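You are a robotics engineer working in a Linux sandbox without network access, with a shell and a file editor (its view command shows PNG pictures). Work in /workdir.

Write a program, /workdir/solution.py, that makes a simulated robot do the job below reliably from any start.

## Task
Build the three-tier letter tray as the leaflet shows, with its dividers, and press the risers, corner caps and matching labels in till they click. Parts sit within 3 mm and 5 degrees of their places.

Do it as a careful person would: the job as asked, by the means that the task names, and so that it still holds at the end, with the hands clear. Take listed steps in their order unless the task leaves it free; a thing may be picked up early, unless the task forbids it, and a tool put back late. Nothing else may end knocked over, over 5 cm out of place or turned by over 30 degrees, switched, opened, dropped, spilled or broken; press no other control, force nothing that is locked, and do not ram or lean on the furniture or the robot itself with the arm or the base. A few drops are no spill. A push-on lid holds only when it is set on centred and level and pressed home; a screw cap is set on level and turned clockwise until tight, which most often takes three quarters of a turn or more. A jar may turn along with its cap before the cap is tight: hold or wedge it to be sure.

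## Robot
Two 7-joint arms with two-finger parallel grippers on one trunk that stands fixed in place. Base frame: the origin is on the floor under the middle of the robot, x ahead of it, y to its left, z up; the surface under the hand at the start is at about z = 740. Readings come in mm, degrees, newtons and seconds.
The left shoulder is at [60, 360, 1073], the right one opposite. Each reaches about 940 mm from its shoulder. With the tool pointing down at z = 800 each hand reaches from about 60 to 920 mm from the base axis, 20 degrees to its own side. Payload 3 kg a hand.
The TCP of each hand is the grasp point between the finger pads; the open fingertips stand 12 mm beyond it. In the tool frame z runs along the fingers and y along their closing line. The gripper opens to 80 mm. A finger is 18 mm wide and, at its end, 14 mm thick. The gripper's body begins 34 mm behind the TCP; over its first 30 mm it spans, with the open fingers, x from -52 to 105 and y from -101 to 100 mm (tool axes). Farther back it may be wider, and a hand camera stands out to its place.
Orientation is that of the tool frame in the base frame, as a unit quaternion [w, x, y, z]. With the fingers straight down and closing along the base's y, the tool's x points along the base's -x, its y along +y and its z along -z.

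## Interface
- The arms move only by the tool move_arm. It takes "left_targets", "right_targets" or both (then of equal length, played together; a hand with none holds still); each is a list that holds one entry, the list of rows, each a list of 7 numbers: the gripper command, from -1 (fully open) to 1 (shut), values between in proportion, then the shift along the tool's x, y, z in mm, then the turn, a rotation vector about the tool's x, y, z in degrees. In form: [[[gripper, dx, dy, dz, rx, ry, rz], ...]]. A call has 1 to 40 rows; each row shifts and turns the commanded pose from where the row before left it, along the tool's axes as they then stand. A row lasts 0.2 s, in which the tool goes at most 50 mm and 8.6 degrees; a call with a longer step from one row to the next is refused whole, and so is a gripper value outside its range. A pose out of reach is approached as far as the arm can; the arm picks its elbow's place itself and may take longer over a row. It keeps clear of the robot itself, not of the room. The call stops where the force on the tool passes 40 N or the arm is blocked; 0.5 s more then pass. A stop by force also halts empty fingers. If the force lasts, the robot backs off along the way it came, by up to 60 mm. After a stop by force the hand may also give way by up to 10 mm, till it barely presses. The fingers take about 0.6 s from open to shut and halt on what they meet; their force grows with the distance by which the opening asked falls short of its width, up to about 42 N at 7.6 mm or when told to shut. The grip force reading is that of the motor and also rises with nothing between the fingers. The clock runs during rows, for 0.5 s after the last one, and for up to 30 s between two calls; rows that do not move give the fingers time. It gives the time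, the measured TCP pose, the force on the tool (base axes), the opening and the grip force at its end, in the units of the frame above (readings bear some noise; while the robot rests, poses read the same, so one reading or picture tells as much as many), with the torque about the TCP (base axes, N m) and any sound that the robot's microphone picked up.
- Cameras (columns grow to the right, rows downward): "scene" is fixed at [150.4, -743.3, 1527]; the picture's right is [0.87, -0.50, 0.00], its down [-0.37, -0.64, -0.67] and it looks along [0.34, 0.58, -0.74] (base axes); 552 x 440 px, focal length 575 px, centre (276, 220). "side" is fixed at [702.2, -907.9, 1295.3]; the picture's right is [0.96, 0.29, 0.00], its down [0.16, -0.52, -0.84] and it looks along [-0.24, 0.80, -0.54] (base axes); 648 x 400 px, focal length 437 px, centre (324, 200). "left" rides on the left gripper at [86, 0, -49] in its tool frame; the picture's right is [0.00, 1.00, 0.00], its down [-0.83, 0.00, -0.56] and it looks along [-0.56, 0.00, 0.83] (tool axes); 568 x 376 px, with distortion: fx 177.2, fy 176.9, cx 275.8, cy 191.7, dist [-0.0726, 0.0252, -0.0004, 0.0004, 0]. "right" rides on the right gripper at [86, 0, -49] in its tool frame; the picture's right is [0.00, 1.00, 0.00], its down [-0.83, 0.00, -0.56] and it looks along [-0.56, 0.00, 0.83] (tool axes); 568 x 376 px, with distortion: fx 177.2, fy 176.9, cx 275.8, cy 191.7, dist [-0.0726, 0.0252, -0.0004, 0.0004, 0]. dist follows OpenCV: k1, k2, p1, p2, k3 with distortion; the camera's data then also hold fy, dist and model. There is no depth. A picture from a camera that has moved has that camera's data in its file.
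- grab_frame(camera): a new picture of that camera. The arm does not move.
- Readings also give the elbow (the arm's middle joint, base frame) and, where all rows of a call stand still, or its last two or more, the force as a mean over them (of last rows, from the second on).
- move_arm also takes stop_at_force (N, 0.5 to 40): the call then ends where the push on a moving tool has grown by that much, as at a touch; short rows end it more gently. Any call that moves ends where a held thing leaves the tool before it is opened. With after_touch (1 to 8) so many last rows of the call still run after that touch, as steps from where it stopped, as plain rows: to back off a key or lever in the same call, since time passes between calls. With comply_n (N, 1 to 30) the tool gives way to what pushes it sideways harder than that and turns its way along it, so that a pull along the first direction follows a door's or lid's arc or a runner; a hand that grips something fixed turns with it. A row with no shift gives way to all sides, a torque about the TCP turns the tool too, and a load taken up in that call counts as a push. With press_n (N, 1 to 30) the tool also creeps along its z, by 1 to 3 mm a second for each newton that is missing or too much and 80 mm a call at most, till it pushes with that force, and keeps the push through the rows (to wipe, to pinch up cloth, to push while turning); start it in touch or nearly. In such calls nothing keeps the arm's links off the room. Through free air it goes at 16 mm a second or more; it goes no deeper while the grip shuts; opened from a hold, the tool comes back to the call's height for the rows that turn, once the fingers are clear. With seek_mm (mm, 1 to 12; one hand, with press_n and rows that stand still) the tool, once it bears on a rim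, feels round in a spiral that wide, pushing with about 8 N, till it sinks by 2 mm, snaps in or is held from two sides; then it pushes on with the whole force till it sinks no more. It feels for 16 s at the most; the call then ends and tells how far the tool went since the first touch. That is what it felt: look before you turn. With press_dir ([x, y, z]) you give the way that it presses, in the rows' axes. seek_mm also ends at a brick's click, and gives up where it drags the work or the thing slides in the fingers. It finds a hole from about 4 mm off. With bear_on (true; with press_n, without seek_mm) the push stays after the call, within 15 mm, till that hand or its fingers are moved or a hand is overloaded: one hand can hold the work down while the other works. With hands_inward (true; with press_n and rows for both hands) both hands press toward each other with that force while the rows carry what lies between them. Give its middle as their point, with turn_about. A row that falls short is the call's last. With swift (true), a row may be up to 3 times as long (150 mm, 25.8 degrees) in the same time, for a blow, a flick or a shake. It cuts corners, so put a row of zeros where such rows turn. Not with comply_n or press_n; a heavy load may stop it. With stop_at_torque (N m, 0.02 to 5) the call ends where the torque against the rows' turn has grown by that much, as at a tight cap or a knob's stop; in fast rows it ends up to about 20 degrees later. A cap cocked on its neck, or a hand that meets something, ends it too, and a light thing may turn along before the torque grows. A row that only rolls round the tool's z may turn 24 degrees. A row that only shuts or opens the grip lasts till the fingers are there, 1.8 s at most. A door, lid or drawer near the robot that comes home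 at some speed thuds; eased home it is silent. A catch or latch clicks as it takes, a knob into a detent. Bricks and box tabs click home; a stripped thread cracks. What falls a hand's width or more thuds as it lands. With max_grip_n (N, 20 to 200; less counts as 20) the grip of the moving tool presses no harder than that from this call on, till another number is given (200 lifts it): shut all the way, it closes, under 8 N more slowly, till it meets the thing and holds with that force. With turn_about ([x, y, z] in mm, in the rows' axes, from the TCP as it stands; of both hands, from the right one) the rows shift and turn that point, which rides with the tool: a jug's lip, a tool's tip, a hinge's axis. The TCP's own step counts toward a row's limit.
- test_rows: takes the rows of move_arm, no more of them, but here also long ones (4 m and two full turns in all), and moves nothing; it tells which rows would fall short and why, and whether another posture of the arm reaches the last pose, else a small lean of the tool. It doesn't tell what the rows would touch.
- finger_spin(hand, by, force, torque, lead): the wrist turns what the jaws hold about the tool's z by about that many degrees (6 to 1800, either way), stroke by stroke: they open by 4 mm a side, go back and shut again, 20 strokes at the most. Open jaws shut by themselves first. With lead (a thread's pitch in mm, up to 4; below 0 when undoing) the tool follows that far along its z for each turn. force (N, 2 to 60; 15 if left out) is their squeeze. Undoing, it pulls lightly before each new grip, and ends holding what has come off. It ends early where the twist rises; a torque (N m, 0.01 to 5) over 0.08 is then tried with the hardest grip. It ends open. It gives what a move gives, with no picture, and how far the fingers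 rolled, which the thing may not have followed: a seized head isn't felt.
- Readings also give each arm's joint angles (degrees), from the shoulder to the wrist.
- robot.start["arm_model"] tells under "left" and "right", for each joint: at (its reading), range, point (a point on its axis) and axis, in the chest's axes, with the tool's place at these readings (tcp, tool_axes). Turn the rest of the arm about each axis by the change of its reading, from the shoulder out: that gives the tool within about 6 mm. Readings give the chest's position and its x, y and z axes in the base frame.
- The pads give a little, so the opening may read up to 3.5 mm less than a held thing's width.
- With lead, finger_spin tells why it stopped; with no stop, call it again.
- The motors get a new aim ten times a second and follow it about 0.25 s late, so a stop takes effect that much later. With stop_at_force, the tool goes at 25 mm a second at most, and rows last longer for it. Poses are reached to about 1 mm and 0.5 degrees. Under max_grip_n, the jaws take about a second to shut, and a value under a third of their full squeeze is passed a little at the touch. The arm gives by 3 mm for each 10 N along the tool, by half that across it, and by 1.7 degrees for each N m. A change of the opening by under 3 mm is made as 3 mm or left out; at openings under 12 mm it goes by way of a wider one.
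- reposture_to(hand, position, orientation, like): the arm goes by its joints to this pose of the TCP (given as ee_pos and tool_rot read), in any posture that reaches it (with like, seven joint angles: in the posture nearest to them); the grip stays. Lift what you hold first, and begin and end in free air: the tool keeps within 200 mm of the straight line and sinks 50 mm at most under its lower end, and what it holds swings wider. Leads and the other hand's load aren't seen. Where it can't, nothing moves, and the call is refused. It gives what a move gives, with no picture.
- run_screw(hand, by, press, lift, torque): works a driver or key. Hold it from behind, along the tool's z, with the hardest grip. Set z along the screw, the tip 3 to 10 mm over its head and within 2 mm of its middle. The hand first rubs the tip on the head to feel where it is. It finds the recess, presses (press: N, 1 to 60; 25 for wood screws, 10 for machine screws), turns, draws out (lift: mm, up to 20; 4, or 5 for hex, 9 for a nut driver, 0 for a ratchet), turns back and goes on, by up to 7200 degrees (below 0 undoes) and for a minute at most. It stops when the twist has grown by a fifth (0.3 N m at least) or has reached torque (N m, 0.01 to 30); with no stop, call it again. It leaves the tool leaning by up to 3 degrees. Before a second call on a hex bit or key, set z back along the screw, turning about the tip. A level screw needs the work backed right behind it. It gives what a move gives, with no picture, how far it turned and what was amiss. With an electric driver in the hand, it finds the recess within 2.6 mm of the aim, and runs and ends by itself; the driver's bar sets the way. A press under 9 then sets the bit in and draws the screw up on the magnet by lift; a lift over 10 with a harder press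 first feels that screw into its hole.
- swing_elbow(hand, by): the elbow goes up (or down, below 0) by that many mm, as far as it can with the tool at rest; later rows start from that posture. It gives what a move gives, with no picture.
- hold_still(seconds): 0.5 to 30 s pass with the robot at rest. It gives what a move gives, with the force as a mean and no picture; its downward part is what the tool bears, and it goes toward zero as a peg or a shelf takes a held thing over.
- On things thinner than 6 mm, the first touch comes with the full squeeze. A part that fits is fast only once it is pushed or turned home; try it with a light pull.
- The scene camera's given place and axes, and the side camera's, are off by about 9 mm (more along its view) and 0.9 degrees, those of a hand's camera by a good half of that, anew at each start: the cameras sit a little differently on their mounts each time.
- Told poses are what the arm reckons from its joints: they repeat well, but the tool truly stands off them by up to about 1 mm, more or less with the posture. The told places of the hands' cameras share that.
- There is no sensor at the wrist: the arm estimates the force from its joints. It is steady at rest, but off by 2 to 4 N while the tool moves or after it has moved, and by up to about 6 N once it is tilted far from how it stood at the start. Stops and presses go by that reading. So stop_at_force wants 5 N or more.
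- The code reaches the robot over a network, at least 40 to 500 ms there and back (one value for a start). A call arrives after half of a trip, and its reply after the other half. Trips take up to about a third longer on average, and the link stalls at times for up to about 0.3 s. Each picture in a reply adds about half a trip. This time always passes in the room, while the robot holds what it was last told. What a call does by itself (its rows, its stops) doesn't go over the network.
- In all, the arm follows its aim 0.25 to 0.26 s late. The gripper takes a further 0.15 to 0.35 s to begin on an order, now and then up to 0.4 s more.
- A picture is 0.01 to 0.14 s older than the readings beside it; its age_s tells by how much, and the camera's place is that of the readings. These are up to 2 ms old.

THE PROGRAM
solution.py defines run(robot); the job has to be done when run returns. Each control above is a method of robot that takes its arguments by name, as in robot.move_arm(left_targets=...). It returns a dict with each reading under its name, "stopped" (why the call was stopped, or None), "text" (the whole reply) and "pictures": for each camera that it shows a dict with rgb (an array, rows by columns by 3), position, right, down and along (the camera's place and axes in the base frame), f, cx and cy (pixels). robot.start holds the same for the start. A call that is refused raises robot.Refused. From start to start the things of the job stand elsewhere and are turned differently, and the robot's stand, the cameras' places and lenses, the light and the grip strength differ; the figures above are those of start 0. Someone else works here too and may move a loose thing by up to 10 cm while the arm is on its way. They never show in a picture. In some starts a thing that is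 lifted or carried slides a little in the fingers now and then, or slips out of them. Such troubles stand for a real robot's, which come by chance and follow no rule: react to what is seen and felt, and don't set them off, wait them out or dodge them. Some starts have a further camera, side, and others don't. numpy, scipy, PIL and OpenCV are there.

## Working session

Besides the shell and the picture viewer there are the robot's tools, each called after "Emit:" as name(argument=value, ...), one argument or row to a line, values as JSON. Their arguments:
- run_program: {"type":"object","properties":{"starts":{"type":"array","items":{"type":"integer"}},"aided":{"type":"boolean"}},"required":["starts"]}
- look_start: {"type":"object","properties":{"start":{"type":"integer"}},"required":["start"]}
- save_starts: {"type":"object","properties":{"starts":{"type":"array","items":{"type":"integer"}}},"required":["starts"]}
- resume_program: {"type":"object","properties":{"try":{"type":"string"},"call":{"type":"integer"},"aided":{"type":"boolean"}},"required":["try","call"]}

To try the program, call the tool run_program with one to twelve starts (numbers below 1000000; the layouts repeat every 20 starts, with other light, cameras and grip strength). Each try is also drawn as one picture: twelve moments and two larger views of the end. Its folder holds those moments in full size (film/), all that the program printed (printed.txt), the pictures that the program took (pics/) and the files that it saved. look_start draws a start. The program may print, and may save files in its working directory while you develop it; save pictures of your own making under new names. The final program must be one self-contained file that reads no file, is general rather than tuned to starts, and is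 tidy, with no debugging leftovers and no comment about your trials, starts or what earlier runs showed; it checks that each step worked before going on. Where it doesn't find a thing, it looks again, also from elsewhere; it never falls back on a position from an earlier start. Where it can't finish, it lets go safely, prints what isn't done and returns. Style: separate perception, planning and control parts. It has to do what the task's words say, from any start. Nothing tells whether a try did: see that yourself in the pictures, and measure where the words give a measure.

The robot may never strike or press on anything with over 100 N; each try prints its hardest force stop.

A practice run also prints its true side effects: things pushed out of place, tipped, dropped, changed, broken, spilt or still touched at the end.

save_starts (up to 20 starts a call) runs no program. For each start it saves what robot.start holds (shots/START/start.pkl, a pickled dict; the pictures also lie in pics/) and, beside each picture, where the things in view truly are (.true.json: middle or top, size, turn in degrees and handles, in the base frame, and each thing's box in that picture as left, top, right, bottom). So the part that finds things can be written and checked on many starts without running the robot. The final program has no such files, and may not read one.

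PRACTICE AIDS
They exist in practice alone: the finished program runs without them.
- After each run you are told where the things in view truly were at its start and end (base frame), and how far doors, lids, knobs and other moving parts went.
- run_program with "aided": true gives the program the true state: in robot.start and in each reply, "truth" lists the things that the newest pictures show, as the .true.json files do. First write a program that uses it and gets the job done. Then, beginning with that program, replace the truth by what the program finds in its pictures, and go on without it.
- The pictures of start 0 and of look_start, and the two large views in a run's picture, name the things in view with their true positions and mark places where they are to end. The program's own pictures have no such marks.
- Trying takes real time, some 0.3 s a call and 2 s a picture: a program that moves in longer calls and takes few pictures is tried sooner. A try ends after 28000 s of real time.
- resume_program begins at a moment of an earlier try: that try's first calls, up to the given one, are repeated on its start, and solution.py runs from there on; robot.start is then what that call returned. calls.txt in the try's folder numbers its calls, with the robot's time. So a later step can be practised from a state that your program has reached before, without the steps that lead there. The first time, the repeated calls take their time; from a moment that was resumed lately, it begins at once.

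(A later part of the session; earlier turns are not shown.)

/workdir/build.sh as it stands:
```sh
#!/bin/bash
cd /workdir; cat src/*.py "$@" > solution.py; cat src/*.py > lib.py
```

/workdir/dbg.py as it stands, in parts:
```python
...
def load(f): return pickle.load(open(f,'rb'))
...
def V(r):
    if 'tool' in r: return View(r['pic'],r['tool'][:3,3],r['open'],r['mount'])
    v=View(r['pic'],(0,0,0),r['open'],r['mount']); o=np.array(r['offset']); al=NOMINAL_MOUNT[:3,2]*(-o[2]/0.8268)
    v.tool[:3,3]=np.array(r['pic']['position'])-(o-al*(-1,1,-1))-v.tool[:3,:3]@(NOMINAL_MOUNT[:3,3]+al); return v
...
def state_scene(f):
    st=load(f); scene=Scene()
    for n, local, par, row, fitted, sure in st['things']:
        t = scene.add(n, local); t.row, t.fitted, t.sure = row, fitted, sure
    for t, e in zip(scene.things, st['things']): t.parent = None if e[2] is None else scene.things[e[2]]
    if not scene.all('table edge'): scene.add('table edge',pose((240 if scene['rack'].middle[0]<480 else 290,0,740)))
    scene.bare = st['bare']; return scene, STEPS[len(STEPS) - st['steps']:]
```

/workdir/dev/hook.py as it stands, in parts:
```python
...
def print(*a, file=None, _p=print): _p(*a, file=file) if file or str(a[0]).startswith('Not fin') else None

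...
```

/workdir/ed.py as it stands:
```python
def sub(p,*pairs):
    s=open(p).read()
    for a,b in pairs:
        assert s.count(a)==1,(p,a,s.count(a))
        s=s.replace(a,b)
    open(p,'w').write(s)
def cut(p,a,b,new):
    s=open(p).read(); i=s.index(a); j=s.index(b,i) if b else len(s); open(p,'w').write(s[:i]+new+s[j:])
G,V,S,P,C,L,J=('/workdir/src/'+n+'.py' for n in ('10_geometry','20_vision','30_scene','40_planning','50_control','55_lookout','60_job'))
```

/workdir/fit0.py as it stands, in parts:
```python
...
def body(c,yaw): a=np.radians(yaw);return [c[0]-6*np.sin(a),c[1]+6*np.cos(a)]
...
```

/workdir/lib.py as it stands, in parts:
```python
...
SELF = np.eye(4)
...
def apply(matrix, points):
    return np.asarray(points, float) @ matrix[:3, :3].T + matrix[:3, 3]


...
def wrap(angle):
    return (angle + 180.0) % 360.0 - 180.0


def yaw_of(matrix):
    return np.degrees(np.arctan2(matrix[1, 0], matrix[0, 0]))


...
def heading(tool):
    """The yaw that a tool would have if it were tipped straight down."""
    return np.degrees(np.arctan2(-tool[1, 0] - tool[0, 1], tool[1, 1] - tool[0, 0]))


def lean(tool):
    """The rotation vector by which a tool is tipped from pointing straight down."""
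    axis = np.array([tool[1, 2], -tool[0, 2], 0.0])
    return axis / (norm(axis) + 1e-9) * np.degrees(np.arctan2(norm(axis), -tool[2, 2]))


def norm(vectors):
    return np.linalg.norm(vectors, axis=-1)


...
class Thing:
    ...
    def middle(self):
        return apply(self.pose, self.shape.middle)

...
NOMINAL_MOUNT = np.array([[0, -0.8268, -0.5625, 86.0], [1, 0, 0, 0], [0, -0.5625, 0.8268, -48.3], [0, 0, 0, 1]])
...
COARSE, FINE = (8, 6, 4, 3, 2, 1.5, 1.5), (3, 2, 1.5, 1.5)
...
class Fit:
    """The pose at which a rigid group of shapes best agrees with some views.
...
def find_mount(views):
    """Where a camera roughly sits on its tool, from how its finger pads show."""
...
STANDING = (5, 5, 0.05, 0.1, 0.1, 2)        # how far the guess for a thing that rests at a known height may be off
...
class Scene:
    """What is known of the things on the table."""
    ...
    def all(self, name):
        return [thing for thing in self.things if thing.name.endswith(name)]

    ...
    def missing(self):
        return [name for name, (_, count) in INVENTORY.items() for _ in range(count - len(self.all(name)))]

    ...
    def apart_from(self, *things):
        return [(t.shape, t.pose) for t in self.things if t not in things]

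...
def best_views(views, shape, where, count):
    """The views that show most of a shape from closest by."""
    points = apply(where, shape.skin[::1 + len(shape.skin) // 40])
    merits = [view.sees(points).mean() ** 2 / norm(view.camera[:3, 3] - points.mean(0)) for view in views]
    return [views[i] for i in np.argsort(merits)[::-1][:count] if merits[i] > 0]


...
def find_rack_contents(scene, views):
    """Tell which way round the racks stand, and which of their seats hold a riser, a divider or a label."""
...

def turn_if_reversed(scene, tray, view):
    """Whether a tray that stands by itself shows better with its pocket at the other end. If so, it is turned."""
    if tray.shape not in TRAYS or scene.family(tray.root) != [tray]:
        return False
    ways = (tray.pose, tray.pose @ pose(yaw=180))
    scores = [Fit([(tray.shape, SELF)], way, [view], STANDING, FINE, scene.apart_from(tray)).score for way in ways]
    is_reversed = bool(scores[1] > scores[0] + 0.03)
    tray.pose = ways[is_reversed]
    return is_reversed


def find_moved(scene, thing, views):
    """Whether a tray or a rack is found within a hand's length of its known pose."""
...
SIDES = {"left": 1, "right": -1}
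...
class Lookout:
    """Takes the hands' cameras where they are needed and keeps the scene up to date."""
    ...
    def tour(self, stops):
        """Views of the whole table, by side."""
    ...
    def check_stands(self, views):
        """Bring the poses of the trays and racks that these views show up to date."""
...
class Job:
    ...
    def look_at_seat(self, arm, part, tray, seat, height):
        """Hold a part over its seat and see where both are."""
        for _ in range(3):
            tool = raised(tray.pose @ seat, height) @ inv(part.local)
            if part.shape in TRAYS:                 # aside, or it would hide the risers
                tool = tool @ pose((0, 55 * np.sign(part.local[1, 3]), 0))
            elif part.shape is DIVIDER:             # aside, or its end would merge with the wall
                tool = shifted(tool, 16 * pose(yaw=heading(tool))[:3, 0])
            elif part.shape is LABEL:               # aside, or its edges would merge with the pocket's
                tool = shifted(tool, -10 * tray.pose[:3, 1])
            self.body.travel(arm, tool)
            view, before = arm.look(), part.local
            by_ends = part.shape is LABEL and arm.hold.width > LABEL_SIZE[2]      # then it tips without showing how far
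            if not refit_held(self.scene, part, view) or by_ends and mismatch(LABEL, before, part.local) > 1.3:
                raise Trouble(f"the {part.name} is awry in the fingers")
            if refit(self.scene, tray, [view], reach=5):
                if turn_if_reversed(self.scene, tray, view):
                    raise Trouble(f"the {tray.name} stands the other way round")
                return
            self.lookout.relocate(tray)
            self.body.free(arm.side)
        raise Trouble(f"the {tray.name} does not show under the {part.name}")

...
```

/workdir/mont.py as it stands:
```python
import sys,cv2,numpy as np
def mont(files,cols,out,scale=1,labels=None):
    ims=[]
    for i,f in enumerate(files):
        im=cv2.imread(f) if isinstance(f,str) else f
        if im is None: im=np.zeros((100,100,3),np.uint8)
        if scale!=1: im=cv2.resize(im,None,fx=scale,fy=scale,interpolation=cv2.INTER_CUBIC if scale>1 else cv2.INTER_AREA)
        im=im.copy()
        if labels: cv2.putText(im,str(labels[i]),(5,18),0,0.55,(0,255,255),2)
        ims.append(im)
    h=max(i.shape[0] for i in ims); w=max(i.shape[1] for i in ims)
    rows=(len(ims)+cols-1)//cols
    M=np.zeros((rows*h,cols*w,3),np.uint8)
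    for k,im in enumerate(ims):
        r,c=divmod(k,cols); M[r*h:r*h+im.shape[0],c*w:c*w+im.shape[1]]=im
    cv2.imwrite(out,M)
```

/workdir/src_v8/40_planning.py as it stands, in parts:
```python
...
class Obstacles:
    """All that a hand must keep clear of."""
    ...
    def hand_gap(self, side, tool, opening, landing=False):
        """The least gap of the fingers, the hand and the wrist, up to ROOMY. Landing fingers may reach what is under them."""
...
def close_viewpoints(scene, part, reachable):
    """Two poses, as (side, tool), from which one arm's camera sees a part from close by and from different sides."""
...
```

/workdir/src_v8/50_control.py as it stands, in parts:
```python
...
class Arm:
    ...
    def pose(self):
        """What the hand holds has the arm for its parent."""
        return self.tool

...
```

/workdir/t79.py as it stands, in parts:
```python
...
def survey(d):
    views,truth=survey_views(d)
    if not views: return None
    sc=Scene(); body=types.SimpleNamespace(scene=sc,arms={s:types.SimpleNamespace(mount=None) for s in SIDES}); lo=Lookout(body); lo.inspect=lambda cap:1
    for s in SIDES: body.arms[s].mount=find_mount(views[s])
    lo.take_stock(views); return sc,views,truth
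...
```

```bash
cd /workdir && sed -n '123,129p;252,261p' runs/036_start486/calls.txt | cut -c1-260; sed -n '124,128p;255,259p' runs/036_start486/joints.txt | cut -c1-260; ls runs/036_start486 | head -30 | tr '\n' ' '; cat src/55_lookout.py
```

```text
123 258.9 s test_rows
124 258.9 s test_rows
125 264.9 s move_arm
126 266.2 s reposture_to
127 271.2 s move_arm
128 271.8 s test_rows
129 271.9 s test_rows
252 500.7 s move_arm
253 501.4 s test_rows
254 501.5 s test_rows
255 504.3 s move_arm
256 505.3 s move_arm
257 505.3 s grab_frame
258 508.3 s move_arm
259 515.7 s move_arm
260 518.1 s reposture_to
261 521.1 s move_arm
195 move_arm [390, 610, 1050, -35, -22, -2, 145, -1, 57, -1] [390, -611, 1050, -31, -22, -6, 145, -3, 57, 0]
196 reposture_to [390, 610, 1050, -35, -22, -2, 145, -1, 57, -1] [390, -610, 1051, -33, -22, -4, 145, -2, 57, -1]
197 move_arm [436, 367, 925, -12, -6, 14, 147, -9, 57, -21] [390, -610, 1051, -33, -22, -4, 145, -2, 57, -1]
198 move_arm [436, 367, 925, -12, -6, 14, 147, -9, 57, -22] [390, -610, 1051, -33, -22, -4, 145, -2, 57, -1]
200 move_arm [621, 392, 925, -15, 23, 12, 107, 1, 69, 16] [390, -610, 1051, -33, -22, -4, 145, -2, 57, -1]
363 move_arm [378, 12, 780, -70, -42, 126, 136, 66, 37, -84] [390, -610, 1050, -35, -22, -2, 145, -1, 57, -1]
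364 move_arm [378, 12, 775, -71, -43, 126, 135, 67, 37, -84] [390, -610, 1050, -35, -22, -2, 145, -1, 57, -1]
365 move_arm [378, 12, 775, -71, -43, 126, 135, 67, 37, -84] [390, -610, 1050, -35, -22, -2, 145, -1, 57, -1]
366 move_arm [378, 13, 774, -71, -43, 127, 135, 67, 37, -84] [390, -610, 1050, -35, -22, -2, 145, -1, 57, -1]
367 move_arm [378, 13, 774, -71, -43, 126, 135, 67, 37, -84] [390, -610, 1050, -35, -22, -2, 145, -1, 57, -1]
calls.txt film film.png joints.txt log.txt pics printed.txt solution.py state0137.pkl state0260.pkl state0308.pkl state0341.pkl state0372.pkl state0398.pkl state0422.pkl state0427.pkl state0467.pkl state0500.pkl state0529.pkl state0555.pkl state0580.pkl state0611.pkl state0635.pkl state0660.pkl state0690.pkl state0717.pkl state0732.pkl state0783.pkl state0808.pkl state0847.pkl 

# ====================================================================== looking about

# Where a camera looks from: x, y (to the arm's own side), z, the tool's yaw (likewise) and the opening.
TOUR = [(470, 450, 1060, 0, 80), (430, 230, 1060, 0, 30), (490, 90, 1050, -90, 80),
        (540, 190, 990, 0, 50), (350, 190, 990, 0, 80)]
SECOND_TOUR = [(380, 400, 1000, -30, 80), (560, 370, 1000, 20, 50), (450, 290, 970, -90, 80),
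               (560, 60, 1010, -20, 80), (370, 30, 1010, -40, 30)]

FAINT = 0.75                # a part that shows this clearly will do if no better one is found


class Lookout:
    """Takes the hands' cameras where they are needed and keeps the scene up to date."""

    def __init__(self, body):
        self.body, self.scene = body, body.scene

    def view_from(self, arm, tool):
        self.body.travel(arm, self.body.obstacles(arm).clear_height(arm.side, tool, 80))
        arm.move(arm.tool)
        return arm.look()

    def free_arms(self):
        return [arm for arm in self.body.arms.values() if not self.body.load(arm)]

    def tour(self, stops):
        """Views of the whole table, by side."""
        views = {}
        for arm in self.free_arms():
            self.body.free(arm.side)
            side, views[arm.side] = SIDES[arm.side], []
            for x, y, z, yaw, arm.asked_opening in stops:
                views[arm.side].append(self.view_from(arm, viewpoint((x, y * side, z), yaw * side)))
        return views

    def overlook(self, point):
        """Three views of the table round a point."""
        arm = self.body.free(min(self.free_arms(), key=lambda a: norm(shoulder(a.side) - point)).side)
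        arm.asked_opening, side = 80, SIDES[arm.side]
        return [self.view_from(arm, viewpoint((np.clip(point[0] + dx, 350, 560),
                                               side * np.clip(side * point[1] + dy, -150, 480), z), yaw * side))
                for dx, dy, z, yaw in ((-50, -40, 1060, 0), (20, 60, 1040, -80), (50, -20, 1020, -20))]

    def survey(self):
        """Calibrate the cameras and find everything."""
        for arm in self.body.arms.values():
            self.body.stand_aside(arm)
        views = {side: [] for side in SIDES}
        for stops in (TOUR, SECOND_TOUR):
            for side, new in self.tour(stops).items():
                if not views[side]:
                    self.body.arms[side].mount = find_mount(new)
                views[side] += new
            self.take_stock(views)
            if not self.scene.missing():
                break
        for name in self.scene.missing():
            if INVENTORY[name][0] not in SMALL:
                raise Lost(f"the {name} is not to be found")
        self.scene.bare = bare_spots(self.scene, views["left"] + views["right"])

    def take_stock(self, views):
        """Find everything afresh: the large things roughly, by them how the cameras sit, and then all of it exactly."""
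        scene, everywhere = self.scene, views["left"] + views["right"]
        for _ in range(2):
            scene.things.clear()
            find_trays(scene, everywhere)
            find_racks(scene, everywhere)
            for side, arm in self.body.arms.items():
                arm.mount = calibrate_on(scene, views[side])
        find_table_edge(scene, everywhere)
        find_rack_contents(scene, everywhere)
        if len(scene.all("rack")) == 2:
            find_leaflet(scene, everywhere)
        if all(INVENTORY[name][0] in SMALL for name in scene.missing()):
            find_caps(scene, everywhere)
            for cap in scene.strays():
                with contextlib.suppress(Trouble):
                    if self.inspect(cap) < 1:
                        scene.things.remove(cap)

    def widening_views(self, point):
        """Views of the place round a point, then of the whole table, then of the whole table from elsewhere."""
        yield self.overlook(point)
        for stops in (TOUR, SECOND_TOUR):
            yield sum(self.tour(stops).values(), [])

    def relocate(self, thing):
        """Find a tray or a rack again that is no longer where it was."""
        find = find_loose_tray if thing.shape in TRAYS and thing not in self.scene.stack() else find_moved
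        thing.sure = any(find(self.scene, thing, views) for views in self.widening_views(thing.middle))
        if not thing.sure:
            raise Lost(f"the {thing.name} is not to be found")

    def inspect(self, part):
        """Look at a small part from close by and note how it rests. Give how clearly it shows: from 1 on it is sure."""
        def reachable(side, tool):
            return self.body.arms[side].can_follow([at_height(tool, max(tool[2, 3], 980)), tool])

        views, clearness, part.sure = [], 0, False
        for side, tool in close_viewpoints(self.scene, part, reachable):
            arm = self.body.free(side)
            arm.asked_opening = 80
            views.append(self.view_from(arm, tool))
        if views and part.parent is not None:
            refit(self.scene, part.parent, views)
            clearness = all(stands_at(self.scene, part.shape, part.pose, [view]) for view in views)
        elif views:
            merit, where = (fit_cap if part.shape is CAP else fit_fallen)(self.scene, part, views)
            clearness = merit / (0.6 if part.shape is CAP else 0.45)
            if clearness > FAINT:
                part.pose = where
        part.sure = clearness >= 1
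        return clearness

    def look_for(self, name, last, steps):
        """Find a small part, last seen near a point, and add it to the scene. It may also have dropped into a seat."""
        scene, shape, tried = self.scene, INVENTORY[name][0], []
        for width, views in enumerate(self.widening_views(last)):
            self.check_stands(views)
            seats = [(rack, seat) for rack in scene.all("rack") for kind, seat in empty_seats(scene, rack) if kind is shape]
            seats += [(scene[s.tray], raised(s.seat, 1)) for s in steps if (s.name, s.tray) == (name, steps[0].tray)]
            places = likely_places(scene, Thing(name, shape, pose(last)), views)[:4]
            spots = np.array([last] + [apply(where, shape.middle) for where in places])[:, :2]
            seats = [(stand, seat) for stand, seat in seats
                     if (width == 2 or norm((stand.pose @ seat)[:2, 3] - spots).min() < 30)
                     and stands_at(scene, shape, stand.pose @ seat, views, 0.3)]
            for stand, where in seats + [(None, where) for where in places]:
                part = Thing(name, shape, where, stand)
                if all(norm(part.middle - other.middle) > 20 for _, other in tried if other.parent is stand):
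                    with contextlib.suppress(OutOfReach):
                        tried.append((self.inspect(part), part))
                    if part.sure:
                        return scene.things.append(part)
        clearness, part = best_of(tried + [(0, None)])
        if clearness > FAINT:
            part.sure = True
            scene.things.append(part)

    def check_stands(self, views):
        """Bring the poses of the trays and racks that these views show up to date."""
        for thing in self.scene.all("tray") + self.scene.all("rack"):
            if not any(t.parent is thing for t in self.scene.all("tray")):
                near = best_views(views, thing.shape, thing.pose, 2)
                if near and near[0].sees(apply(thing.pose, thing.shape.wires[::9])).mean() > 0.7:
                    if not refit(self.scene, thing, near):
                        find_moved(self.scene, thing, near)

    def catch_up(self, steps):
        """Look again for whatever is not sure to be where it was, large things first, and for what the next step lacks."""
        for thing in sorted(self.scene.things, key=lambda thing: thing.shape in SMALL):
            if not thing.sure and thing.shape in SMALL:
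                self.scene.things.remove(thing)
                self.look_for(thing.name, thing.middle, steps)
            elif not thing.sure:
                self.relocate(thing)
        if not self.scene.spare(steps[0].name):
            self.look_for(steps[0].name, np.array([*TABLE_MIDDLE, TABLE_Z]), steps)
        if not self.scene.spare(steps[0].name):
            raise Lost(f"the {steps[0].name} is not to be found")

    def confirm(self, arm, part):
        """Look at a part from just over its hold; give whether it is there, and bring its pose up to date."""
        view = arm.look()
        if part.shape is CAP and part.parent is None:
            merit, where = fit_cap(self.scene, part, [view])
            part.sure = merit > 0.7
            if part.sure:
                part.pose = where
        elif part.shape in TRAYS and tilt_of(part.pose) > 3:
            merit, where = fit_freely(self.scene, part, [view], part.pose, COARSE)
            part.sure = merit > 0.3
            if part.sure:
                part.pose = where
        elif part.parent is None or part.shape in TRAYS:
            part.sure = refit(self.scene, part, [view]) and not turn_if_reversed(self.scene, part, view)
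        elif refit(self.scene, part.parent, [view]):
            part.sure = stands_at(self.scene, part.shape, part.pose, [view], 0.3)
        else:
            part.parent.sure = False
            return False
        return part.sure
```

```bash
cd /workdir && grep -E '^(11[5-9]|12[0-9]|13[0-5]|25[0-9]|26[01]) ' runs/036_start486/joints.txt | cut -c1-75; python3 top.py 036/486:137 036/486:260; sed -n '/^class Obstacles/,/^def shoulder/p' src/40_planning.py | head -90; grep -n "def close_viewpoints" -A32 src/40_planning.py
```

```text
117 move_arm [390, 610, 1050, -35, -22, -2, 145, -1, 57, -1] [605, -270, 78
118 move_arm [390, 610, 1050, -35, -22, -2, 145, -1, 57, -1] [605, -270, 78
120 move_arm [390, 610, 1050, -35, -22, -2, 145, -1, 57, -1] [659, -270, 78
121 move_arm [390, 610, 1050, -35, -22, -2, 145, -1, 57, -1] [659, -270, 78
125 move_arm [390, 610, 1050, -35, -22, -2, 145, -1, 57, -1] [390, -611, 10
126 reposture_to [390, 610, 1050, -35, -22, -2, 145, -1, 57, -1] [390, -610
127 move_arm [407, 312, 783, -1, 12, 5, 162, -16, 6, -10] [390, -610, 1050,
130 move_arm [478, 98, 807, 17, 21, 13, 138, -13, 22, 72] [390, -610, 1050,
131 move_arm [478, 98, 807, 17, 21, 14, 138, -13, 22, 71] [390, -610, 1050,
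133 move_arm [545, 156, 806, -2, 26, 22, 131, -22, 27, 8] [390, -610, 1050,
134 move_arm [545, 156, 806, -2, 26, 22, 131, -22, 27, 8] [390, -610, 1050,
250 move_arm [383, 298, 758, -4, 17, 11, 157, -56, 20, -15] [390, -610, 105
251 move_arm [383, 298, 758, -4, 17, 11, 157, -56, 20, -15] [390, -610, 105
252 move_arm [383, 298, 788, -6, 10, 15, 160, -45, 22, -24] [390, -610, 105
255 move_arm [408, 356, 781, -16, 13, 10, 163, -25, 4, -101] [390, -610, 10
256 move_arm [408, 356, 781, -16, 13, 10, 163, -25, 4, -101] [390, -610, 10
258 move_arm [434, 310, 782, -22, 16, 22, 156, -36, 12, -145] [390, -610, 1
259 move_arm [390, 611, 1049, -94, -36, 52, 143, 32, 65, -28] [390, -610, 1
260 reposture_to [390, 610, 1050, -35, -22, -2, 145, -1, 57, -2] [390, -610
261 move_arm [414, 271, 985, -9, -14, 21, 144, 9, 69, 6] [390, -610, 1050, 
class Obstacles:
    """All that a hand must keep clear of."""

    def __init__(self, placed_shapes):
        points = np.vstack([apply(where, shape.skin) for shape, where in placed_shapes] + [[0, 0, 0]])
        self.points = np.asfortranarray(points[np.argsort(points[:, 2])])
        self.known = {}

    def gap(self, shape, where, beside=False):
        """How far a shape is from the obstacles; with beside, only from those that reach up to it."""
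        hull = apply(where, shape.hull)
        low, high, bottom = hull.min(0) - ROOMY - 3, hull.max(0) + ROOMY + 3, hull[:, 2].min()
        level = self.points[slice(*np.searchsorted(self.points[:, 2], (bottom - 0.7 if beside else low[2], high[2])))]
        x, y, _ = level.T
        local = apply(inv(where), level[(x > low[0]) & (x < high[0]) & (y > low[1]) & (y < high[1])])
        near = ((local > shape.low - ROOMY - 3) & (local < shape.high + ROOMY + 3)).all(1)
        above_table = ROOMY if beside and bottom > TABLE_Z + 0.7 else bottom - TABLE_Z
        return min(shape.distance(local[near]), above_table)

    def hand_gap(self, side, tool, opening, landing=False):
        """The least gap of the fingers, the hand and the wrist, up to ROOMY. Landing fingers may reach what is under them."""
        toward = apply(inv(tool), shoulder(side))
        wrist = tool @ pose(yaw=np.degrees(np.arctan2(toward[1], toward[0])))
        gap = ROOMY
        for shape, where, margin in ((HAND, tool, 2), (fingers(round(opening)), tool, 0), (WRIST, wrist, 2)):
            if gap > 0:
                gap = min(gap, self.gap(shape, where, beside=landing and not margin) - margin)
        return gap

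    def cost(self, side, tool, opening):
        """What speaks against bringing a hand down to this pose; infinite if it cannot be done."""
        key = (side, round(opening), *np.round(tool[:3].ravel(), 1))
            cost, gap = work_strain(side, tool), ROOMY
            for distance, height in ((0, 0), (15, 0), (40, 0), (60, 20), (60, 80)):
                if np.isfinite(cost) and gap > 1:
                    gap = min(gap, self.hand_gap(side, raised(short_of(tool, distance), height), opening, True))
            self.known[key] = cost + tightness(gap)

    def clear_height(self, side, tool, opening):
        """This pose, raised if need be till the hand has room."""
        while self.hand_gap(side, tool, opening) < ROOMY - 3:
            tool = raised(tool, 15)
        return tool

    def route(self, side, start, end, opening, load=None):
        """Stops that lead up from start, across as low as is safe, and down to end. load is (shape, in the tool)."""
        def clear(tool):
            carried = load is None or self.gap(load[0], tool @ load[1]) >= ROOMY - 3
            return carried and self.hand_gap(side, tool, opening) >= ROOMY - 5

        halfway = between(side, [start, end], 20.0)
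        halfway = halfway[len(halfway) // 2]
        round_by = 400.0 if load else min(start[0, 3], end[0, 3], 400.0)       # a load keeps off the table's edge
        detour = shifted(halfway, (round_by - halfway[0, 3], 0, 0))
        for z in max(start[2, 3], end[2, 3], TABLE_Z + 75) + np.arange(0, 300, 15):
            for corners in ([start, end], [start, detour, end]):
                stops = [at_height(corner, z) for corner in corners]
                if all(clear(tool) for tool in between(side, stops, 20.0)[::-1] + stops[:1]):
                    return stops + [end]
        raise Trouble(f"there is no free way for the {side} arm")


def tightness(gap):
    return max(20 / gap - 20 / ROOMY, 0) if gap > 1 else np.inf


# A hold is the tool's pose in a part's own frame, the width that the jaws read there give or take slack, and their
# opening before and after. Only a hold from the top leaves the part free to go into its seat.
Hold = collections.namedtuple("Hold", "tool width slack opening cost from_top")
ALL_ROUND, ALONG, ACROSS, LEANS = range(0, 360, 15), (0, 180), (90, 270), (0, -12, 12, -24, 24)
ON_HEAD, ON_SIDE, ASKEW = [pitched(180)], [pitched(-90)], [pitched(-CAP_RESTS[1])]
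ON_FACE, ON_END = ([pose(yaw=turn) @ pitched(-90) for turn in turns] for turns in (ACROSS, ALONG))


def holds(width, tips, yaws, pitches=(0,), spots=((0, 0),), rests=None, cost=0.0):
    """Holds over some spots, with the fingertips down to the height tips, on a part that stands or rests like this."""
    found = []
    for rest, spot, yaw, pitch in itertools.product(rests or [SELF], spots, yaws, pitches):
        depth = FINGER_TIP * np.cos(np.radians(pitch)) + PAD_X * abs(np.sin(np.radians(pitch)))
        opening = width + (12 if width < 25 else 8)
        tool = rest @ tool_pose((*spot, tips + depth), yaw, pitch)
        found.append(Hold(tool, width, 2.5 if rests else 1.5, opening, cost, not rests))
    return found


def rough_holds(part):
    """Ways to pinch a stray from above however it lies, good only for moving it. The jaws turn it as they shut."""
    found = []
434:def close_viewpoints(scene, part, reachable):
435-    """Two poses, as (side, tool), from which one arm's camera sees a part from close by and from different sides."""
436-    obstacles = Obstacles(scene.apart_from())
437-    size = norm(part.shape.high - part.shape.low)
438-    points = apply(part.pose, part.shape.wires[::1 + len(part.shape.wires) // 12])
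439-    slopes = (60, 45, 30) if part.shape is CAP else (30, 45)         # from above, a cap's head hides its pin
440-    options = []
441-    for yaw, rise, slope in itertools.product(range(0, 360, 30), (0, 25, 55, 95, 150, 220), slopes):
442-        eye = part.middle + pose(yaw=yaw)[:3, :3] @ (-np.tan(np.radians(slope)), 0, 1) * (65 + size / 2 + rise)
443-        hidden = np.any([shape.hides(apply(inv(where), eye), apply(inv(where), points), 1)
444-                         for shape, where in scene.apart_from(part, part.parent)], axis=0).mean()
445-        tool, cost = viewpoint(eye, yaw, 0), norm(eye - part.middle) / 40 + 10 * hidden + abs(slope - slopes[0]) / 7
446-        options += [(cost + strain(side, tool), side, tool) for side in SIDES]
447-    chosen = []
448-    for cost, side, tool in sorted(options, key=lambda option: option[0]):
449-        differs = all(side == s and 55 < abs(wrap(heading(tool) - heading(t))) < 155 for s, t in chosen)
450-        if len(chosen) < 2 and differs and np.isfinite(cost):
451-            if obstacles.cost(side, tool, 80) - strain(side, tool) < 1 and reachable(side, tool):
452-                chosen.append((side, tool))
453-    return chosen
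```

View /workdir/v/a.png

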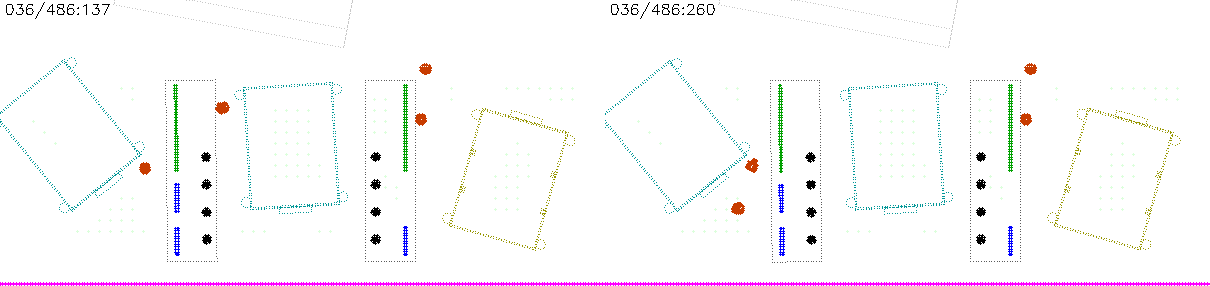

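```bash
cd /workdir && cat > t110.py <<'E'
from dbg import *
for f,p in (('state0137',(472,304,747.5)),('state0137',(454,285,747.5)),('state0137',(476,306,747.5)),('state0260',None)):
    sc,steps=state_scene(f'runs/036_start486/{f}.pkl')
    print([(c.middle.round(),c.sure) for c in sc.all('cap')])
    cap=min(sc.all('cap'),key=lambda c:norm(c.middle-(p or (380,311,747))))
    if p: cap.pose=pose(p)
    ob=Obstacles(sc.apart_from())
    for side,tool in close_viewpoints(sc,cap,lambda s,t:True):
        print(side,tool[:3,3],'hd',round(heading(tool)),'lean',lean(tool),'gap',ob.hand_gap(side,tool,80),'cam',apply(tool,(86,0,-48)))
E
python3 t110.py; sed -n '/^class Arm/,/^class Body/p' src/50_control.py | sed -n 1,75p; grep -n "^ROOMY\|^def strain" -A0 src/40_planning.py; sed -n '/^def strain/,/^class Obstacles/p' src/40_planning.py
```

```text
[(array([ 543., -215.,  749.]), np.True_), (array([ 635., -224.,  749.]), np.True_), (array([454., 286., 750.]), False), (array([563., 147., 748.]), np.True_)]
left [425.67 330.75 781.74] hd -30 lean [-0. -0.  0.] gap 15.0 cam [351.19 373.75 829.74]
left [472.   357.49 781.74] hd -90 lean [-0.  0.  0.] gap 9.452994065622748 cam [472.   443.49 829.74]
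[(array([ 543., -215.,  749.]), np.True_), (array([ 635., -224.,  749.]), np.True_), (array([454., 286., 750.]), False), (array([563., 147., 748.]), np.True_)]
left [407.67 311.75 781.74] hd -30 lean [-0. -0.  0.] gap 15.0 cam [333.19 354.75 829.74]
left [451.27 280.27 781.74] hd -120 lean [-0.  0.  0.] gap 11.25940624586792 cam [494.27 354.75 829.74]
[(array([ 543., -215.,  749.]), np.True_), (array([ 635., -224.,  749.]), np.True_), (array([454., 286., 750.]), False), (array([563., 147., 748.]), np.True_)]
left [449.25 352.33 781.74] hd -60 lean [-0. -0.  0.] gap 15.0 cam [406.25 426.81 829.74]
left [422.51 306.   781.74] hd 0 lean [ 0. -0.  0.] gap 15.0 cam [336.51 306.   829.74]
[(array([ 543., -215.,  749.]), np.True_), (array([ 635., -224.,  749.]), np.True_), (array([380., 310., 747.]), False), (array([460., 282., 749.]), True)]
left [407.08 356.2  779.22] hd -120 lean [-0.  0.  0.] gap 13.421738071249138 cam [450.08 430.67 827.22]
left [433.83 309.87 779.22] hd 180 lean [0. 0. 0.] gap 13.421738071249138 cam [519.83 309.87 827.22]
class Arm:
    """One arm with its gripper and camera. Every move is reckoned from where the tool was last measured."""

    def __init__(self, body, side, start):
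        self.body, self.side = body, side
        self.read(start)
        self.asked_opening = self.opening
        self.mount = NOMINAL_MOUNT
        self.hold = None
        self.level = None           # how the tool is turned when what it holds would rest on a table
        self.clicked = False

    @property
    def pose(self):
        """What the hand holds has the arm for its parent."""
        return self.tool

    def read(self, reply):
        w, x, y, z = reply[self.side + "_tool_rot"]
        self.tool = pose(reply[self.side + "_ee_pos"])
        self.tool[:3, :3] = Rotation.from_quat([x, y, z, w]).as_matrix()
        self.force = np.array(reply[self.side + "_force"])
        self.opening = reply[self.side + "_opening"]

    def _rows(self, poses):
        command = float(np.clip(1 - self.asked_opening / 40, -1, 1))
        return [[command, *map(float, untwist(inv(a) @ b))] for a, b in zip([self.tool] + poses, poses)]

    def _play(self, poses, **options):
        """Send the poses as rows; give whether a force cut them short."""
        rows = self._rows(poses)
        for first in range(0, len(rows), 40):
            reply = self.body.call("move_arm", **{self.side + "_targets": [rows[first:first + 40]]}, **options)
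            self.clicked |= any(sound in (reply.get("heard") or "") for sound in ("snap", "click"))
            if "left the tool" in (reply["stopped"] or ""):
                raise Trouble("the part slipped out of the fingers")
            if "out of reach" in reply["text"]:
                raise OutOfReach(f"the {self.side} arm fell short")
            if reply["stopped"]:
                return True
        return False

    def can_follow(self, stops):
        rows = self._rows(between(self.side, [self.tool, *stops], 200.0, 40.0))
        return "fall short" not in self.body.call("test_rows", **{self.side + "_targets": [rows[:40]]})["text"]

    def move(self, *stops, step=45.0, **options):
        """Go through free air."""
        poses = between(self.side, [self.tool, *stops], step)
        if self._play(poses + poses[-1:], **options):
            self.body.bumps += not options
            raise Trouble(f"the {self.side} hand met something")

    def reposture(self, goal, like):
        x, y, z, w = Rotation.from_matrix(goal[:3, :3]).as_quat()
        self.body.call("reposture_to", hand=self.side, position=goal[:3, 3].tolist(), orientation=[w, x, y, z], like=like)

    def settle_at(self, goal, tolerance):
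        """Come to a pose in small steps, each of which makes up for what the last one fell short."""
        self.move(short_of(goal, 4), step=5.0, stop_at_force=10)
        unloaded = self.force
        for distance in (2.5, 1.5, 0.7, 0, 0.7, 0, 0.7, 0):
            self.move(short_of(goal, distance))
            if (self.force - unloaded) @ way_out(goal) > 8:
                return self.ease_off()
            if distance < 1 and norm(difference(goal, self.tool)[:2]) < tolerance:
                break

    def touch(self, depth):
        """Creep down by at most depth; give whether something stopped the tool."""
        return self._play(between(self.side, [self.tool, raised(self.tool, -depth)], 1.0), stop_at_force=5.0)

    def press(self, force):
        """Push straight down and ease off again."""
        self._play([self.tool] * 10, press_n=force, press_dir=(-self.tool[2, :3]).tolist())
8:ROOMY = 15.0                # a gap beyond this is as good as any
--
44:def strain(side, tool):
def strain(side, tool):
    """How awkward a pose is for an arm: 0 if easy, infinite if out of its range."""
    reach = norm((wrist_of(tool) - shoulder(side))[:2])
    turn = abs(wrist_turn(side, tool))
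    across = -tool[1, 3] * SIDES[side]
    if turn > WRIST_RANGE or not 260 < reach < 780 or across > 300:
        return np.inf
    return max(0, turn - 100) / 40 + max(0, reach - 520) / 100 + max(0, 330 - reach) / 50 + max(0, across - 100) / 50


def work_strain(side, tool):
    """The same for a pose in which a part is taken up or pushed home, which goes best with the tool upright."""
    tilt = norm(lean(tool))
    return strain(side, tool) + tilt / 10 if tilt < STEEPEST else np.inf


def between(side, stops, step, turn=8.0):
    """Poses that follow on from the first stop through the others, with the wrist going the way that it can."""
    spans = [np.r_[t[:3, 3], wrist_middle(side, t) + wrist_turn(side, t), lean(t)] for t in stops]
    poses = []
    for a, b in zip(spans, spans[1:]):
        count = np.ceil(max(norm(b[:3] - a[:3]) / step, (abs(b[3] - a[3]) + norm(b[4:] - a[4:])) / turn, 1e-6))
        poses += [nudged(tool_pose(c[:3], c[3]), [0, 0, 0, *c[4:]]) for c in np.linspace(a, b, int(count) + 1)[1:]]
    return poses


def backed_off(tool, distance):
    return tool @ pose((0, 0, -distance))


def way_out(tool):
    """The way by which open fingers come off a part: straight up or, if they do not close level, out along their pads."""
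    way = UP - tool[2, 1] * tool[:3, 1] - abs(tool[2, 1]) * tool[:3, 2]
    return way / norm(way)


def short_of(tool, distance):
    return shifted(tool, distance * way_out(tool))


def viewpoint(eye, yaw=0.0, pitch=20.0):
    """The tool's pose that puts its camera at eye."""
    tool = tool_pose((0, 0, 0), yaw, pitch)
    return shifted(tool, eye - (tool @ NOMINAL_MOUNT)[:3, 3])


class Obstacles:
```

```bash
cd /workdir && cat t79.py | head -40; sed -n 95,101p runs/036_start486/log.txt | cut -c1-160; grep -l "orange tray is not where\|cream tray is not where\|other way round" runs/03[4-6]*/log.txt
```

```text
# offline survey on all stored runs -> t79.pkl ; python t79.py [dirs...]
from dbg import *
import sys,glob,time,multiprocessing as mp, types, lib
def survey_views(d):
    R=[load(f) for f in sorted(glob.glob(d+'/v*.pkl'))[:10]]
    if len(R)<10 or any('survey' not in r.get('by',['survey']) for r in R) or R[0]['call']>12: return None,None
    views={s:[] for s in SIDES}
    for r in R: r['mount']=NOMINAL_MOUNT; views[r['side']].append(V(r))
    truth={}
    for r in R:
        for t in r['truth'] or []: truth[(t['name'],tuple(t['centre']))]=t
    return views,list(truth.values())
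def survey(d):
    views,truth=survey_views(d)
    if not views: return None
    sc=Scene(); body=types.SimpleNamespace(scene=sc,arms={s:types.SimpleNamespace(mount=None) for s in SIDES}); lo=Lookout(body); lo.inspect=lambda cap:1
    for s in SIDES: body.arms[s].mount=find_mount(views[s])
    lo.take_stock(views); return sc,views,truth
def check(d):
    t0=time.time(); r=survey(d)
    if not r: return None
    sc,views,truth=r; bad=[]; errs=[]
    for t in truth:
        n=t['name'].replace('letter ','').replace('aluminium ','').replace('corner ','').replace(' tab','').replace('tray divider','divider')
        if n not in INVENTORY: continue
        e=min([norm(x.middle[:2]-t['centre'][:2]) for x in sc.all(n)]+[999]); errs.append(e*(n!='cap'))
        if e>(9 if n=='cap' else 2.5): bad.append((n,round(e,1)))
    line=f"{d[5:]} {time.time()-t0:.0f}s err {max(errs+[0]):.1f} missing {sc.missing()} bad {bad[:4]}"
    return d,line,bool(sc.missing() or bad),[(t.name,t.pose,sc.things.index(t.parent) if t.parent else None,t.row) for t in sc.things],{s:[(v.tool,v.mount) for v in views[s]] for s in SIDES}
if __name__=='__main__':
    ds=['runs/'+a.replace('/','_start') for a in sys.argv[1:]] or sorted(glob.glob('runs/02[1-9]_*')+glob.glob('runs/0[3-9]*'))
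    R=[r for r in mp.Pool(2).map(check,ds,1) if r]
    if len(sys.argv)<2: pickle.dump(R,open('t79.pkl','wb'))
    for r in R:
        if r[2] or len(sys.argv)>1: print(r[1])
    print(len(R),'surveys',sum(r[2] for r in R),'bad')
[423] PICK orange tray [516. 426. 740.] left hd 39 lean 0 w 2.8 cost 0.0  cpu 119
[425]   refit orange tray [-0.15 -1.32  0.    0.    0.   -0.24] 0.60 258
[425] TROUBLE the orange tray is not where it was
[436]   refit orange tray [0.1  1.05 0.   0.   0.   0.25] 0.94 1127
[436]   loose orange tray True [520.74 429.72 755.17] tilt 0 yaw 129
[439] PICK orange tray [516. 426. 740.] left hd -141 lean 0 w 2.8 cost 0.0  cpu 158
[441]   refit orange tray [0.71 0.18 0.   0.   0.   0.06] 0.86 360
runs/035_start461/log.txt
runs/036_start486/log.txt
runs/036_start489/log.txt
runs/036_start492/log.txt
```

```bash
cd /workdir && grep -A3 "tray is not where" runs/036_start489/log.txt runs/036_start492/log.txt | cut -c1-140; cat > t111.py <<'E'
from t79 import *
def chk(d):
    r=survey(d)
    if not r: return None
    sc,views,truth=r; out=[]; allv=views['left']+views['right']
    for t in sc.all('tray'):
        near=best_views(allv,t.shape,t.pose,3)
        s=[Fit([(t.shape,SELF)],w,near,STANDING,FINE).score for w in (t.pose,t.pose@pose(yaw=180))]
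        tr=[x for x in truth if x['name'].startswith(t.name.split()[0]+' letter')]
        out.append((t.name[:4],np.round(s,2),[int(wrap(x['yaw']-yaw_of(t.pose))) for x in tr]))
    return d[5:],out
if __name__=='__main__':
    ds=sorted(glob.glob(sys.argv[1]))
    for r in mp.Pool(2).map(chk,ds,1):
        if r and any(o[1][0]-o[1][1]<0.08 or any(abs(y)>4 for y in o[2]) for o in r[1]): print(*r)
E
time OMP_NUM_THREADS=1 python3 t111.py 'runs/03[56]_*'
```

```text
runs/036_start489/log.txt:[220] TROUBLE the orange tray is not where it was
runs/036_start489/log.txt-[231]   refit orange tray [-1.94  1.21  0.    0.    0.    0.37] 0.94 1134
runs/036_start489/log.txt-[231]   loose orange tray True [506.18 393.6  755.15] tilt 0 yaw 119
runs/036_start489/log.txt-[234] PICK orange tray [501. 391. 740.] left hd -151 lean 0 w 2.8 cost 0.1  cpu 95
--
runs/036_start492/log.txt:[357] TROUBLE the cream tray is not where it was
runs/036_start492/log.txt-[368]   refit cream tray [-1.15 -0.9   0.    0.    0.    0.02] 0.90 1159
runs/036_start492/log.txt-[368]   loose cream tray True [ 368.43 -392.6   755.12] tilt 0 yaw -17
runs/036_start492/log.txt-[371] PICK cream tray [ 370. -387.  740.] right hd 73 lean 0 w 2.8 cost 0.0  cpu 102
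real	4m24.775s
user	8m41.519s
sys	0m1.257s
```

```bash
cd /workdir && cat > e1.py <<'E'
from ed import *
sub(S,("def turn_if_reversed(scene, tray, view):","def turn_if_reversed(scene, tray, views):"),
 ("way, [view], STANDING, FINE, scene.apart_from(tray)).score","way, views, STANDING, FINE, scene.apart_from(tray)).score"))
sub(J,("turn_if_reversed(self.scene, tray, view)","turn_if_reversed(self.scene, tray, [view])"))
sub(L,("turn_if_reversed(self.scene, part, view)","turn_if_reversed(self.scene, part, [view])"),
 ('''                        find_moved(self.scene, thing, near)
''','''                        find_moved(self.scene, thing, near)
                    turn_if_reversed(self.scene, thing, near)
'''),
 ('''            for side, new in self.tour(stops).items():
                if not views[side]:
                    self.body.arms[side].mount = find_mount(new)
                views[side] += new
            self.take_stock(views)
''','''            newest = self.tour(stops)
            for side in SIDES:
                if not views[side]:
                    self.body.arms[side].mount = find_mount(newest[side])
                views[side] += newest[side]
            self.take_stock(views, newest["left"] + newest["right"])
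'''),
 ("def take_stock(self, views):","def take_stock(self, views, newest):"),
 ('''        find_rack_contents(scene, everywhere)
''','''        find_rack_contents(scene, everywhere)
        self.check_stands(newest)
'''))
E
python3 e1.py && ./build.sh dev/hook.py && grep -n "take_stock\|turn_if" dev/*.py; sed -i "s/lo.take_stock(views);/lo.take_stock(views,views['left']+views['right']);/" t79.py; cat > t112.py <<'E'
from dbg import *
import glob,types,sys,multiprocessing as mp
def chk(d):
    R=[load(f) for f in sorted(glob.glob(d+'/v*.pkl'))[:45]]
    R=[r for r in R if 'survey' in r['by'] and 'tour' in r['by']]
    if len(R)<20: return
    views={s:[] for s in SIDES}
    for r in R: r['mount']=NOMINAL_MOUNT; views[r['side']].append(V(r))
    sc=Scene(); body=types.SimpleNamespace(scene=sc,arms={s:types.SimpleNamespace(mount=None) for s in SIDES}); lo=Lookout(body); lo.inspect=lambda cap:1
    for s in SIDES:
        m=find_mount(views[s][:5])
        for v in views[s]: v.mount=m
    lo.take_stock(views,views['left'][5:]+views['right'][5:])
    truth={t['name']:t for r in R for t in r['truth'] or []}
    return d[5:],[(t.name[:4],round(norm(t.pose[:2,3]-truth[n]['centre'][:2])),int(wrap(truth[n]['yaw']-yaw_of(t.pose)))) for t in sc.all('tray') for n in [t.name.replace(' ',' letter ')] if n in truth],sc.missing()
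for r in mp.Pool(2).map(chk,sorted(glob.glob('runs/03[3-6]_*')),1):
    if r: print(*r)
E
time OMP_NUM_THREADS=1 python3 t112.py
```

```text
034_start461 [('crea', 6, 0), ('teal', 5, 0), ('oran', 6, 0)] []
034_start463 [('teal', 4, 0), ('oran', 3, 0), ('crea', 7, 0)] ['teal label', 'cream label', 'riser', 'riser', 'riser']
034_start468 [('crea', 6, 0), ('oran', 5, 0), ('teal', 5, 0)] []
036_start486 [('crea', 5, 0), ('teal', 5, 0), ('oran', 5, 0)] []
real	1m1.286s
user	1m56.004s
sys	0m1.171s
```

```bash
cd /workdir && sed -n 1,32p runs/034_start463/log.txt | cut -c1-170; python3 - <<'E'
from dbg import *
import glob
d='runs/034_start463'
for f in sorted(glob.glob(d+'/v*.pkl'))[:34]:
    r=load(f); print(r['call'],r['side'],r['by'][-3:],[(t['name'][:8],t['centre'][:2]) for t in r['truth'] or [] if 'teal la' in t['name'] or 'teal le' in t['name']])
E
```

```text
[44]   cap 0.89 [ 588.87 -269.29  747.52] tilt 0 yaw 0
[52]   cap 0.87 [ 670.56 -263.61  747.8 ] tilt 0 yaw 0
[62]   cap 0.78 [552.02 211.29 747.26] tilt 0 yaw 0
[102]   cap 0.88 [ 588.79 -269.05  747.44] tilt 0 yaw 0
[110]   cap 0.89 [ 670.61 -263.81  747.86] tilt 0 yaw 0
[120]   cap 0.83 [551.89 210.77 747.3 ] tilt 0 yaw 0
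[123] PICK riser [385. 118. 754.] left hd -150 lean 0 w 13.1 cost 1.3  cpu 83
[125]   refit rack [1.78 1.21 0.   0.   0.   0.13] 0.63 779
[130]   closed 13.3 [-0.03 -0.24 -1.  ]
[133]   held riser [-0.29 -0.01 -0.36 -0.   -0.27 -0.  ] 0.69 122 0.69 True
[133]   refit teal tray [2.33 0.88 0.   0.   0.   0.  ] 0.73 166
[139]   touch [0.14 0.13 8.76] -> [0.45 0.17 6.16] lean 0 True yaw 74.99 74.99 T [-0.21  0.01  0.06]
[141]   press (12,) False [-0.57  0.85  0.36]
[142]   # ['heard: snap']
[143]   press (21,) True [-2.18  0.79 -0.94]
[146]   refit teal tray [-4.5   7.34  0.    0.    0.   -4.18] 0.65 297
[146] DONE riser
[149] PICK riser [437. 119. 754.] right hd 135 lean 0 w 13.1 cost 2.9  cpu 89
[151]   refit rack [-0.5  -1.65  0.    0.    0.   -0.15] 0.66 756
[157]   closed 13.3 [-0.21 -0.11  0.3 ]
[160]   held riser [-0.4  -0.05 -0.86  0.08 -0.08  0.01] 0.58 90 0.86 True
[160]   refit teal tray [ 0.08 -0.24  0.    0.    0.   -0.4 ] 0.83 330
[166]   touch [ 0.09 -0.26  9.26] -> [-0.08  0.43  1.66] lean 0 True yaw -59.97 -59.97 T [-0.2  -0.25  0.06]
[167]   # ['heard: snap']
[168]   press (21,) True [-0.75 -0.27  0.16]
[171]   refit teal tray [-2.8  -0.04  0.    0.    0.    0.72] 0.70 396
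[171] DONE riser
[174] PICK teal label [384. 172. 746.] left hd 0 lean 0 w 4.1 cost 0.0  cpu 93
[176]   refit rack [-0.83  1.07  0.    0.    0.    0.11] 0.77 659
[181]   closed 4.6 [-0.26 -0.05 -0.8 ]
[184]   held teal label [ 0.1   0.02  0.04 -0.    0.18 -0.  ] 0.87 150 0.87 True
[184]   refit teal tray [ 0.92 -0.58  0.    0.    0.    0.82] 0.71 305
7 left ['tour', 'view_from', 'look'] [('teal let', [527.0, -24.0]), ('teal lab', [383.0, 173.0])]
10 left ['tour', 'view_from', 'look'] [('teal let', [527.0, -24.0]), ('teal lab', [383.0, 173.0])]
13 left ['tour', 'view_from', 'look'] [('teal let', [527.0, -24.0]), ('teal lab', [383.0, 173.0])]
16 left ['tour', 'view_from', 'look'] [('teal let', [527.0, -24.0]), ('teal lab', [383.0, 173.0])]
19 left ['tour', 'view_from', 'look'] [('teal let', [527.0, -24.0]), ('teal lab', [383.0, 173.0])]
24 right ['tour', 'view_from', 'look'] [('teal let', [527.0, -24.0]), ('teal lab', [383.0, 173.0])]
27 right ['tour', 'view_from', 'look'] [('teal let', [527.0, -24.0]), ('teal lab', [383.0, 173.0])]
30 right ['tour', 'view_from', 'look'] [('teal let', [527.0, -24.0]), ('teal lab', [383.0, 173.0])]
33 right ['tour', 'view_from', 'look'] [('teal let', [527.0, -24.0]), ('teal lab', [383.0, 173.0])]
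36 right ['tour', 'view_from', 'look'] [('teal let', [527.0, -24.0]), ('teal lab', [383.0, 173.0])]
41 right ['inspect', 'view_from', 'look'] [('teal let', [527.0, -24.0]), ('teal lab', [383.0, 173.0])]
44 right ['inspect', 'view_from', 'look'] [('teal let', [527.0, -24.0]), ('teal lab', [383.0, 173.0])]
49 right ['inspect', 'view_from', 'look'] [('teal let', [527.0, -24.0]), ('teal lab', [383.0, 173.0])]
52 right ['inspect', 'view_from', 'look'] [('teal let', [527.0, -24.0]), ('teal lab', [383.0, 173.0])]
59 left ['inspect', 'view_from', 'look'] [('teal let', [527.0, -24.0]), ('teal lab', [383.0, 173.0])]
62 left ['inspect', 'view_from', 'look'] [('teal let', [527.0, -24.0]), ('teal lab', [383.0, 173.0])]
65 left ['tour', 'view_from', 'look'] [('teal let', [527.0, -24.0]), ('teal lab', [383.0, 173.0])]
68 left ['tour', 'view_from', 'look'] [('teal let', [527.0, -24.0]), ('teal lab', [383.0, 173.0])]
71 left ['tour', 'view_from', 'look'] [('teal let', [527.0, -24.0]), ('teal lab', [383.0, 173.0])]
74 left ['tour', 'view_from', 'look'] [('teal let', [527.0, -24.0]), ('teal lab', [383.0, 173.0])]
77 left ['tour', 'view_from', 'look'] [('teal let', [527.0, -24.0]), ('teal lab', [383.0, 173.0])]
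82 right ['tour', 'view_from', 'look'] [('teal let', [527.0, -24.0]), ('teal lab', [383.0, 173.0])]
85 right ['tour', 'view_from', 'look'] [('teal let', [527.0, -24.0]), ('teal lab', [383.0, 173.0])]
88 right ['tour', 'view_from', 'look'] [('teal let', [527.0, -24.0]), ('teal lab', [383.0, 173.0])]
91 right ['tour', 'view_from', 'look'] [('teal let', [527.0, -24.0]), ('teal lab', [383.0, 173.0])]
94 right ['tour', 'view_from', 'look'] [('teal let', [527.0, -24.0]), ('teal lab', [383.0, 173.0])]
99 right ['inspect', 'view_from', 'look'] [('teal let', [527.0, -24.0]), ('teal lab', [383.0, 173.0])]
102 right ['inspect', 'view_from', 'look'] [('teal let', [527.0, -24.0]), ('teal lab', [383.0, 173.0])]
107 right ['inspect', 'view_from', 'look'] [('teal let', [527.0, -24.0]), ('teal lab', [383.0, 173.0])]
110 right ['inspect', 'view_from', 'look'] [('teal let', [527.0, -24.0]), ('teal lab', [383.0, 173.0])]
117 left ['inspect', 'view_from', 'look'] [('teal let', [527.0, -24.0]), ('teal lab', [383.0, 173.0])]
120 left ['inspect', 'view_from', 'look'] [('teal let', [527.0, -24.0]), ('teal lab', [383.0, 173.0])]
125 left ['reach_for', 'confirm', 'look'] [('teal let', [527.0, -24.0]), ('teal lab', [383.0, 173.0])]
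133 left ['insert', 'look_at_seat', 'look'] [('teal let', [527.0, -24.0]), ('teal lab', [383.0, 173.0])]
```

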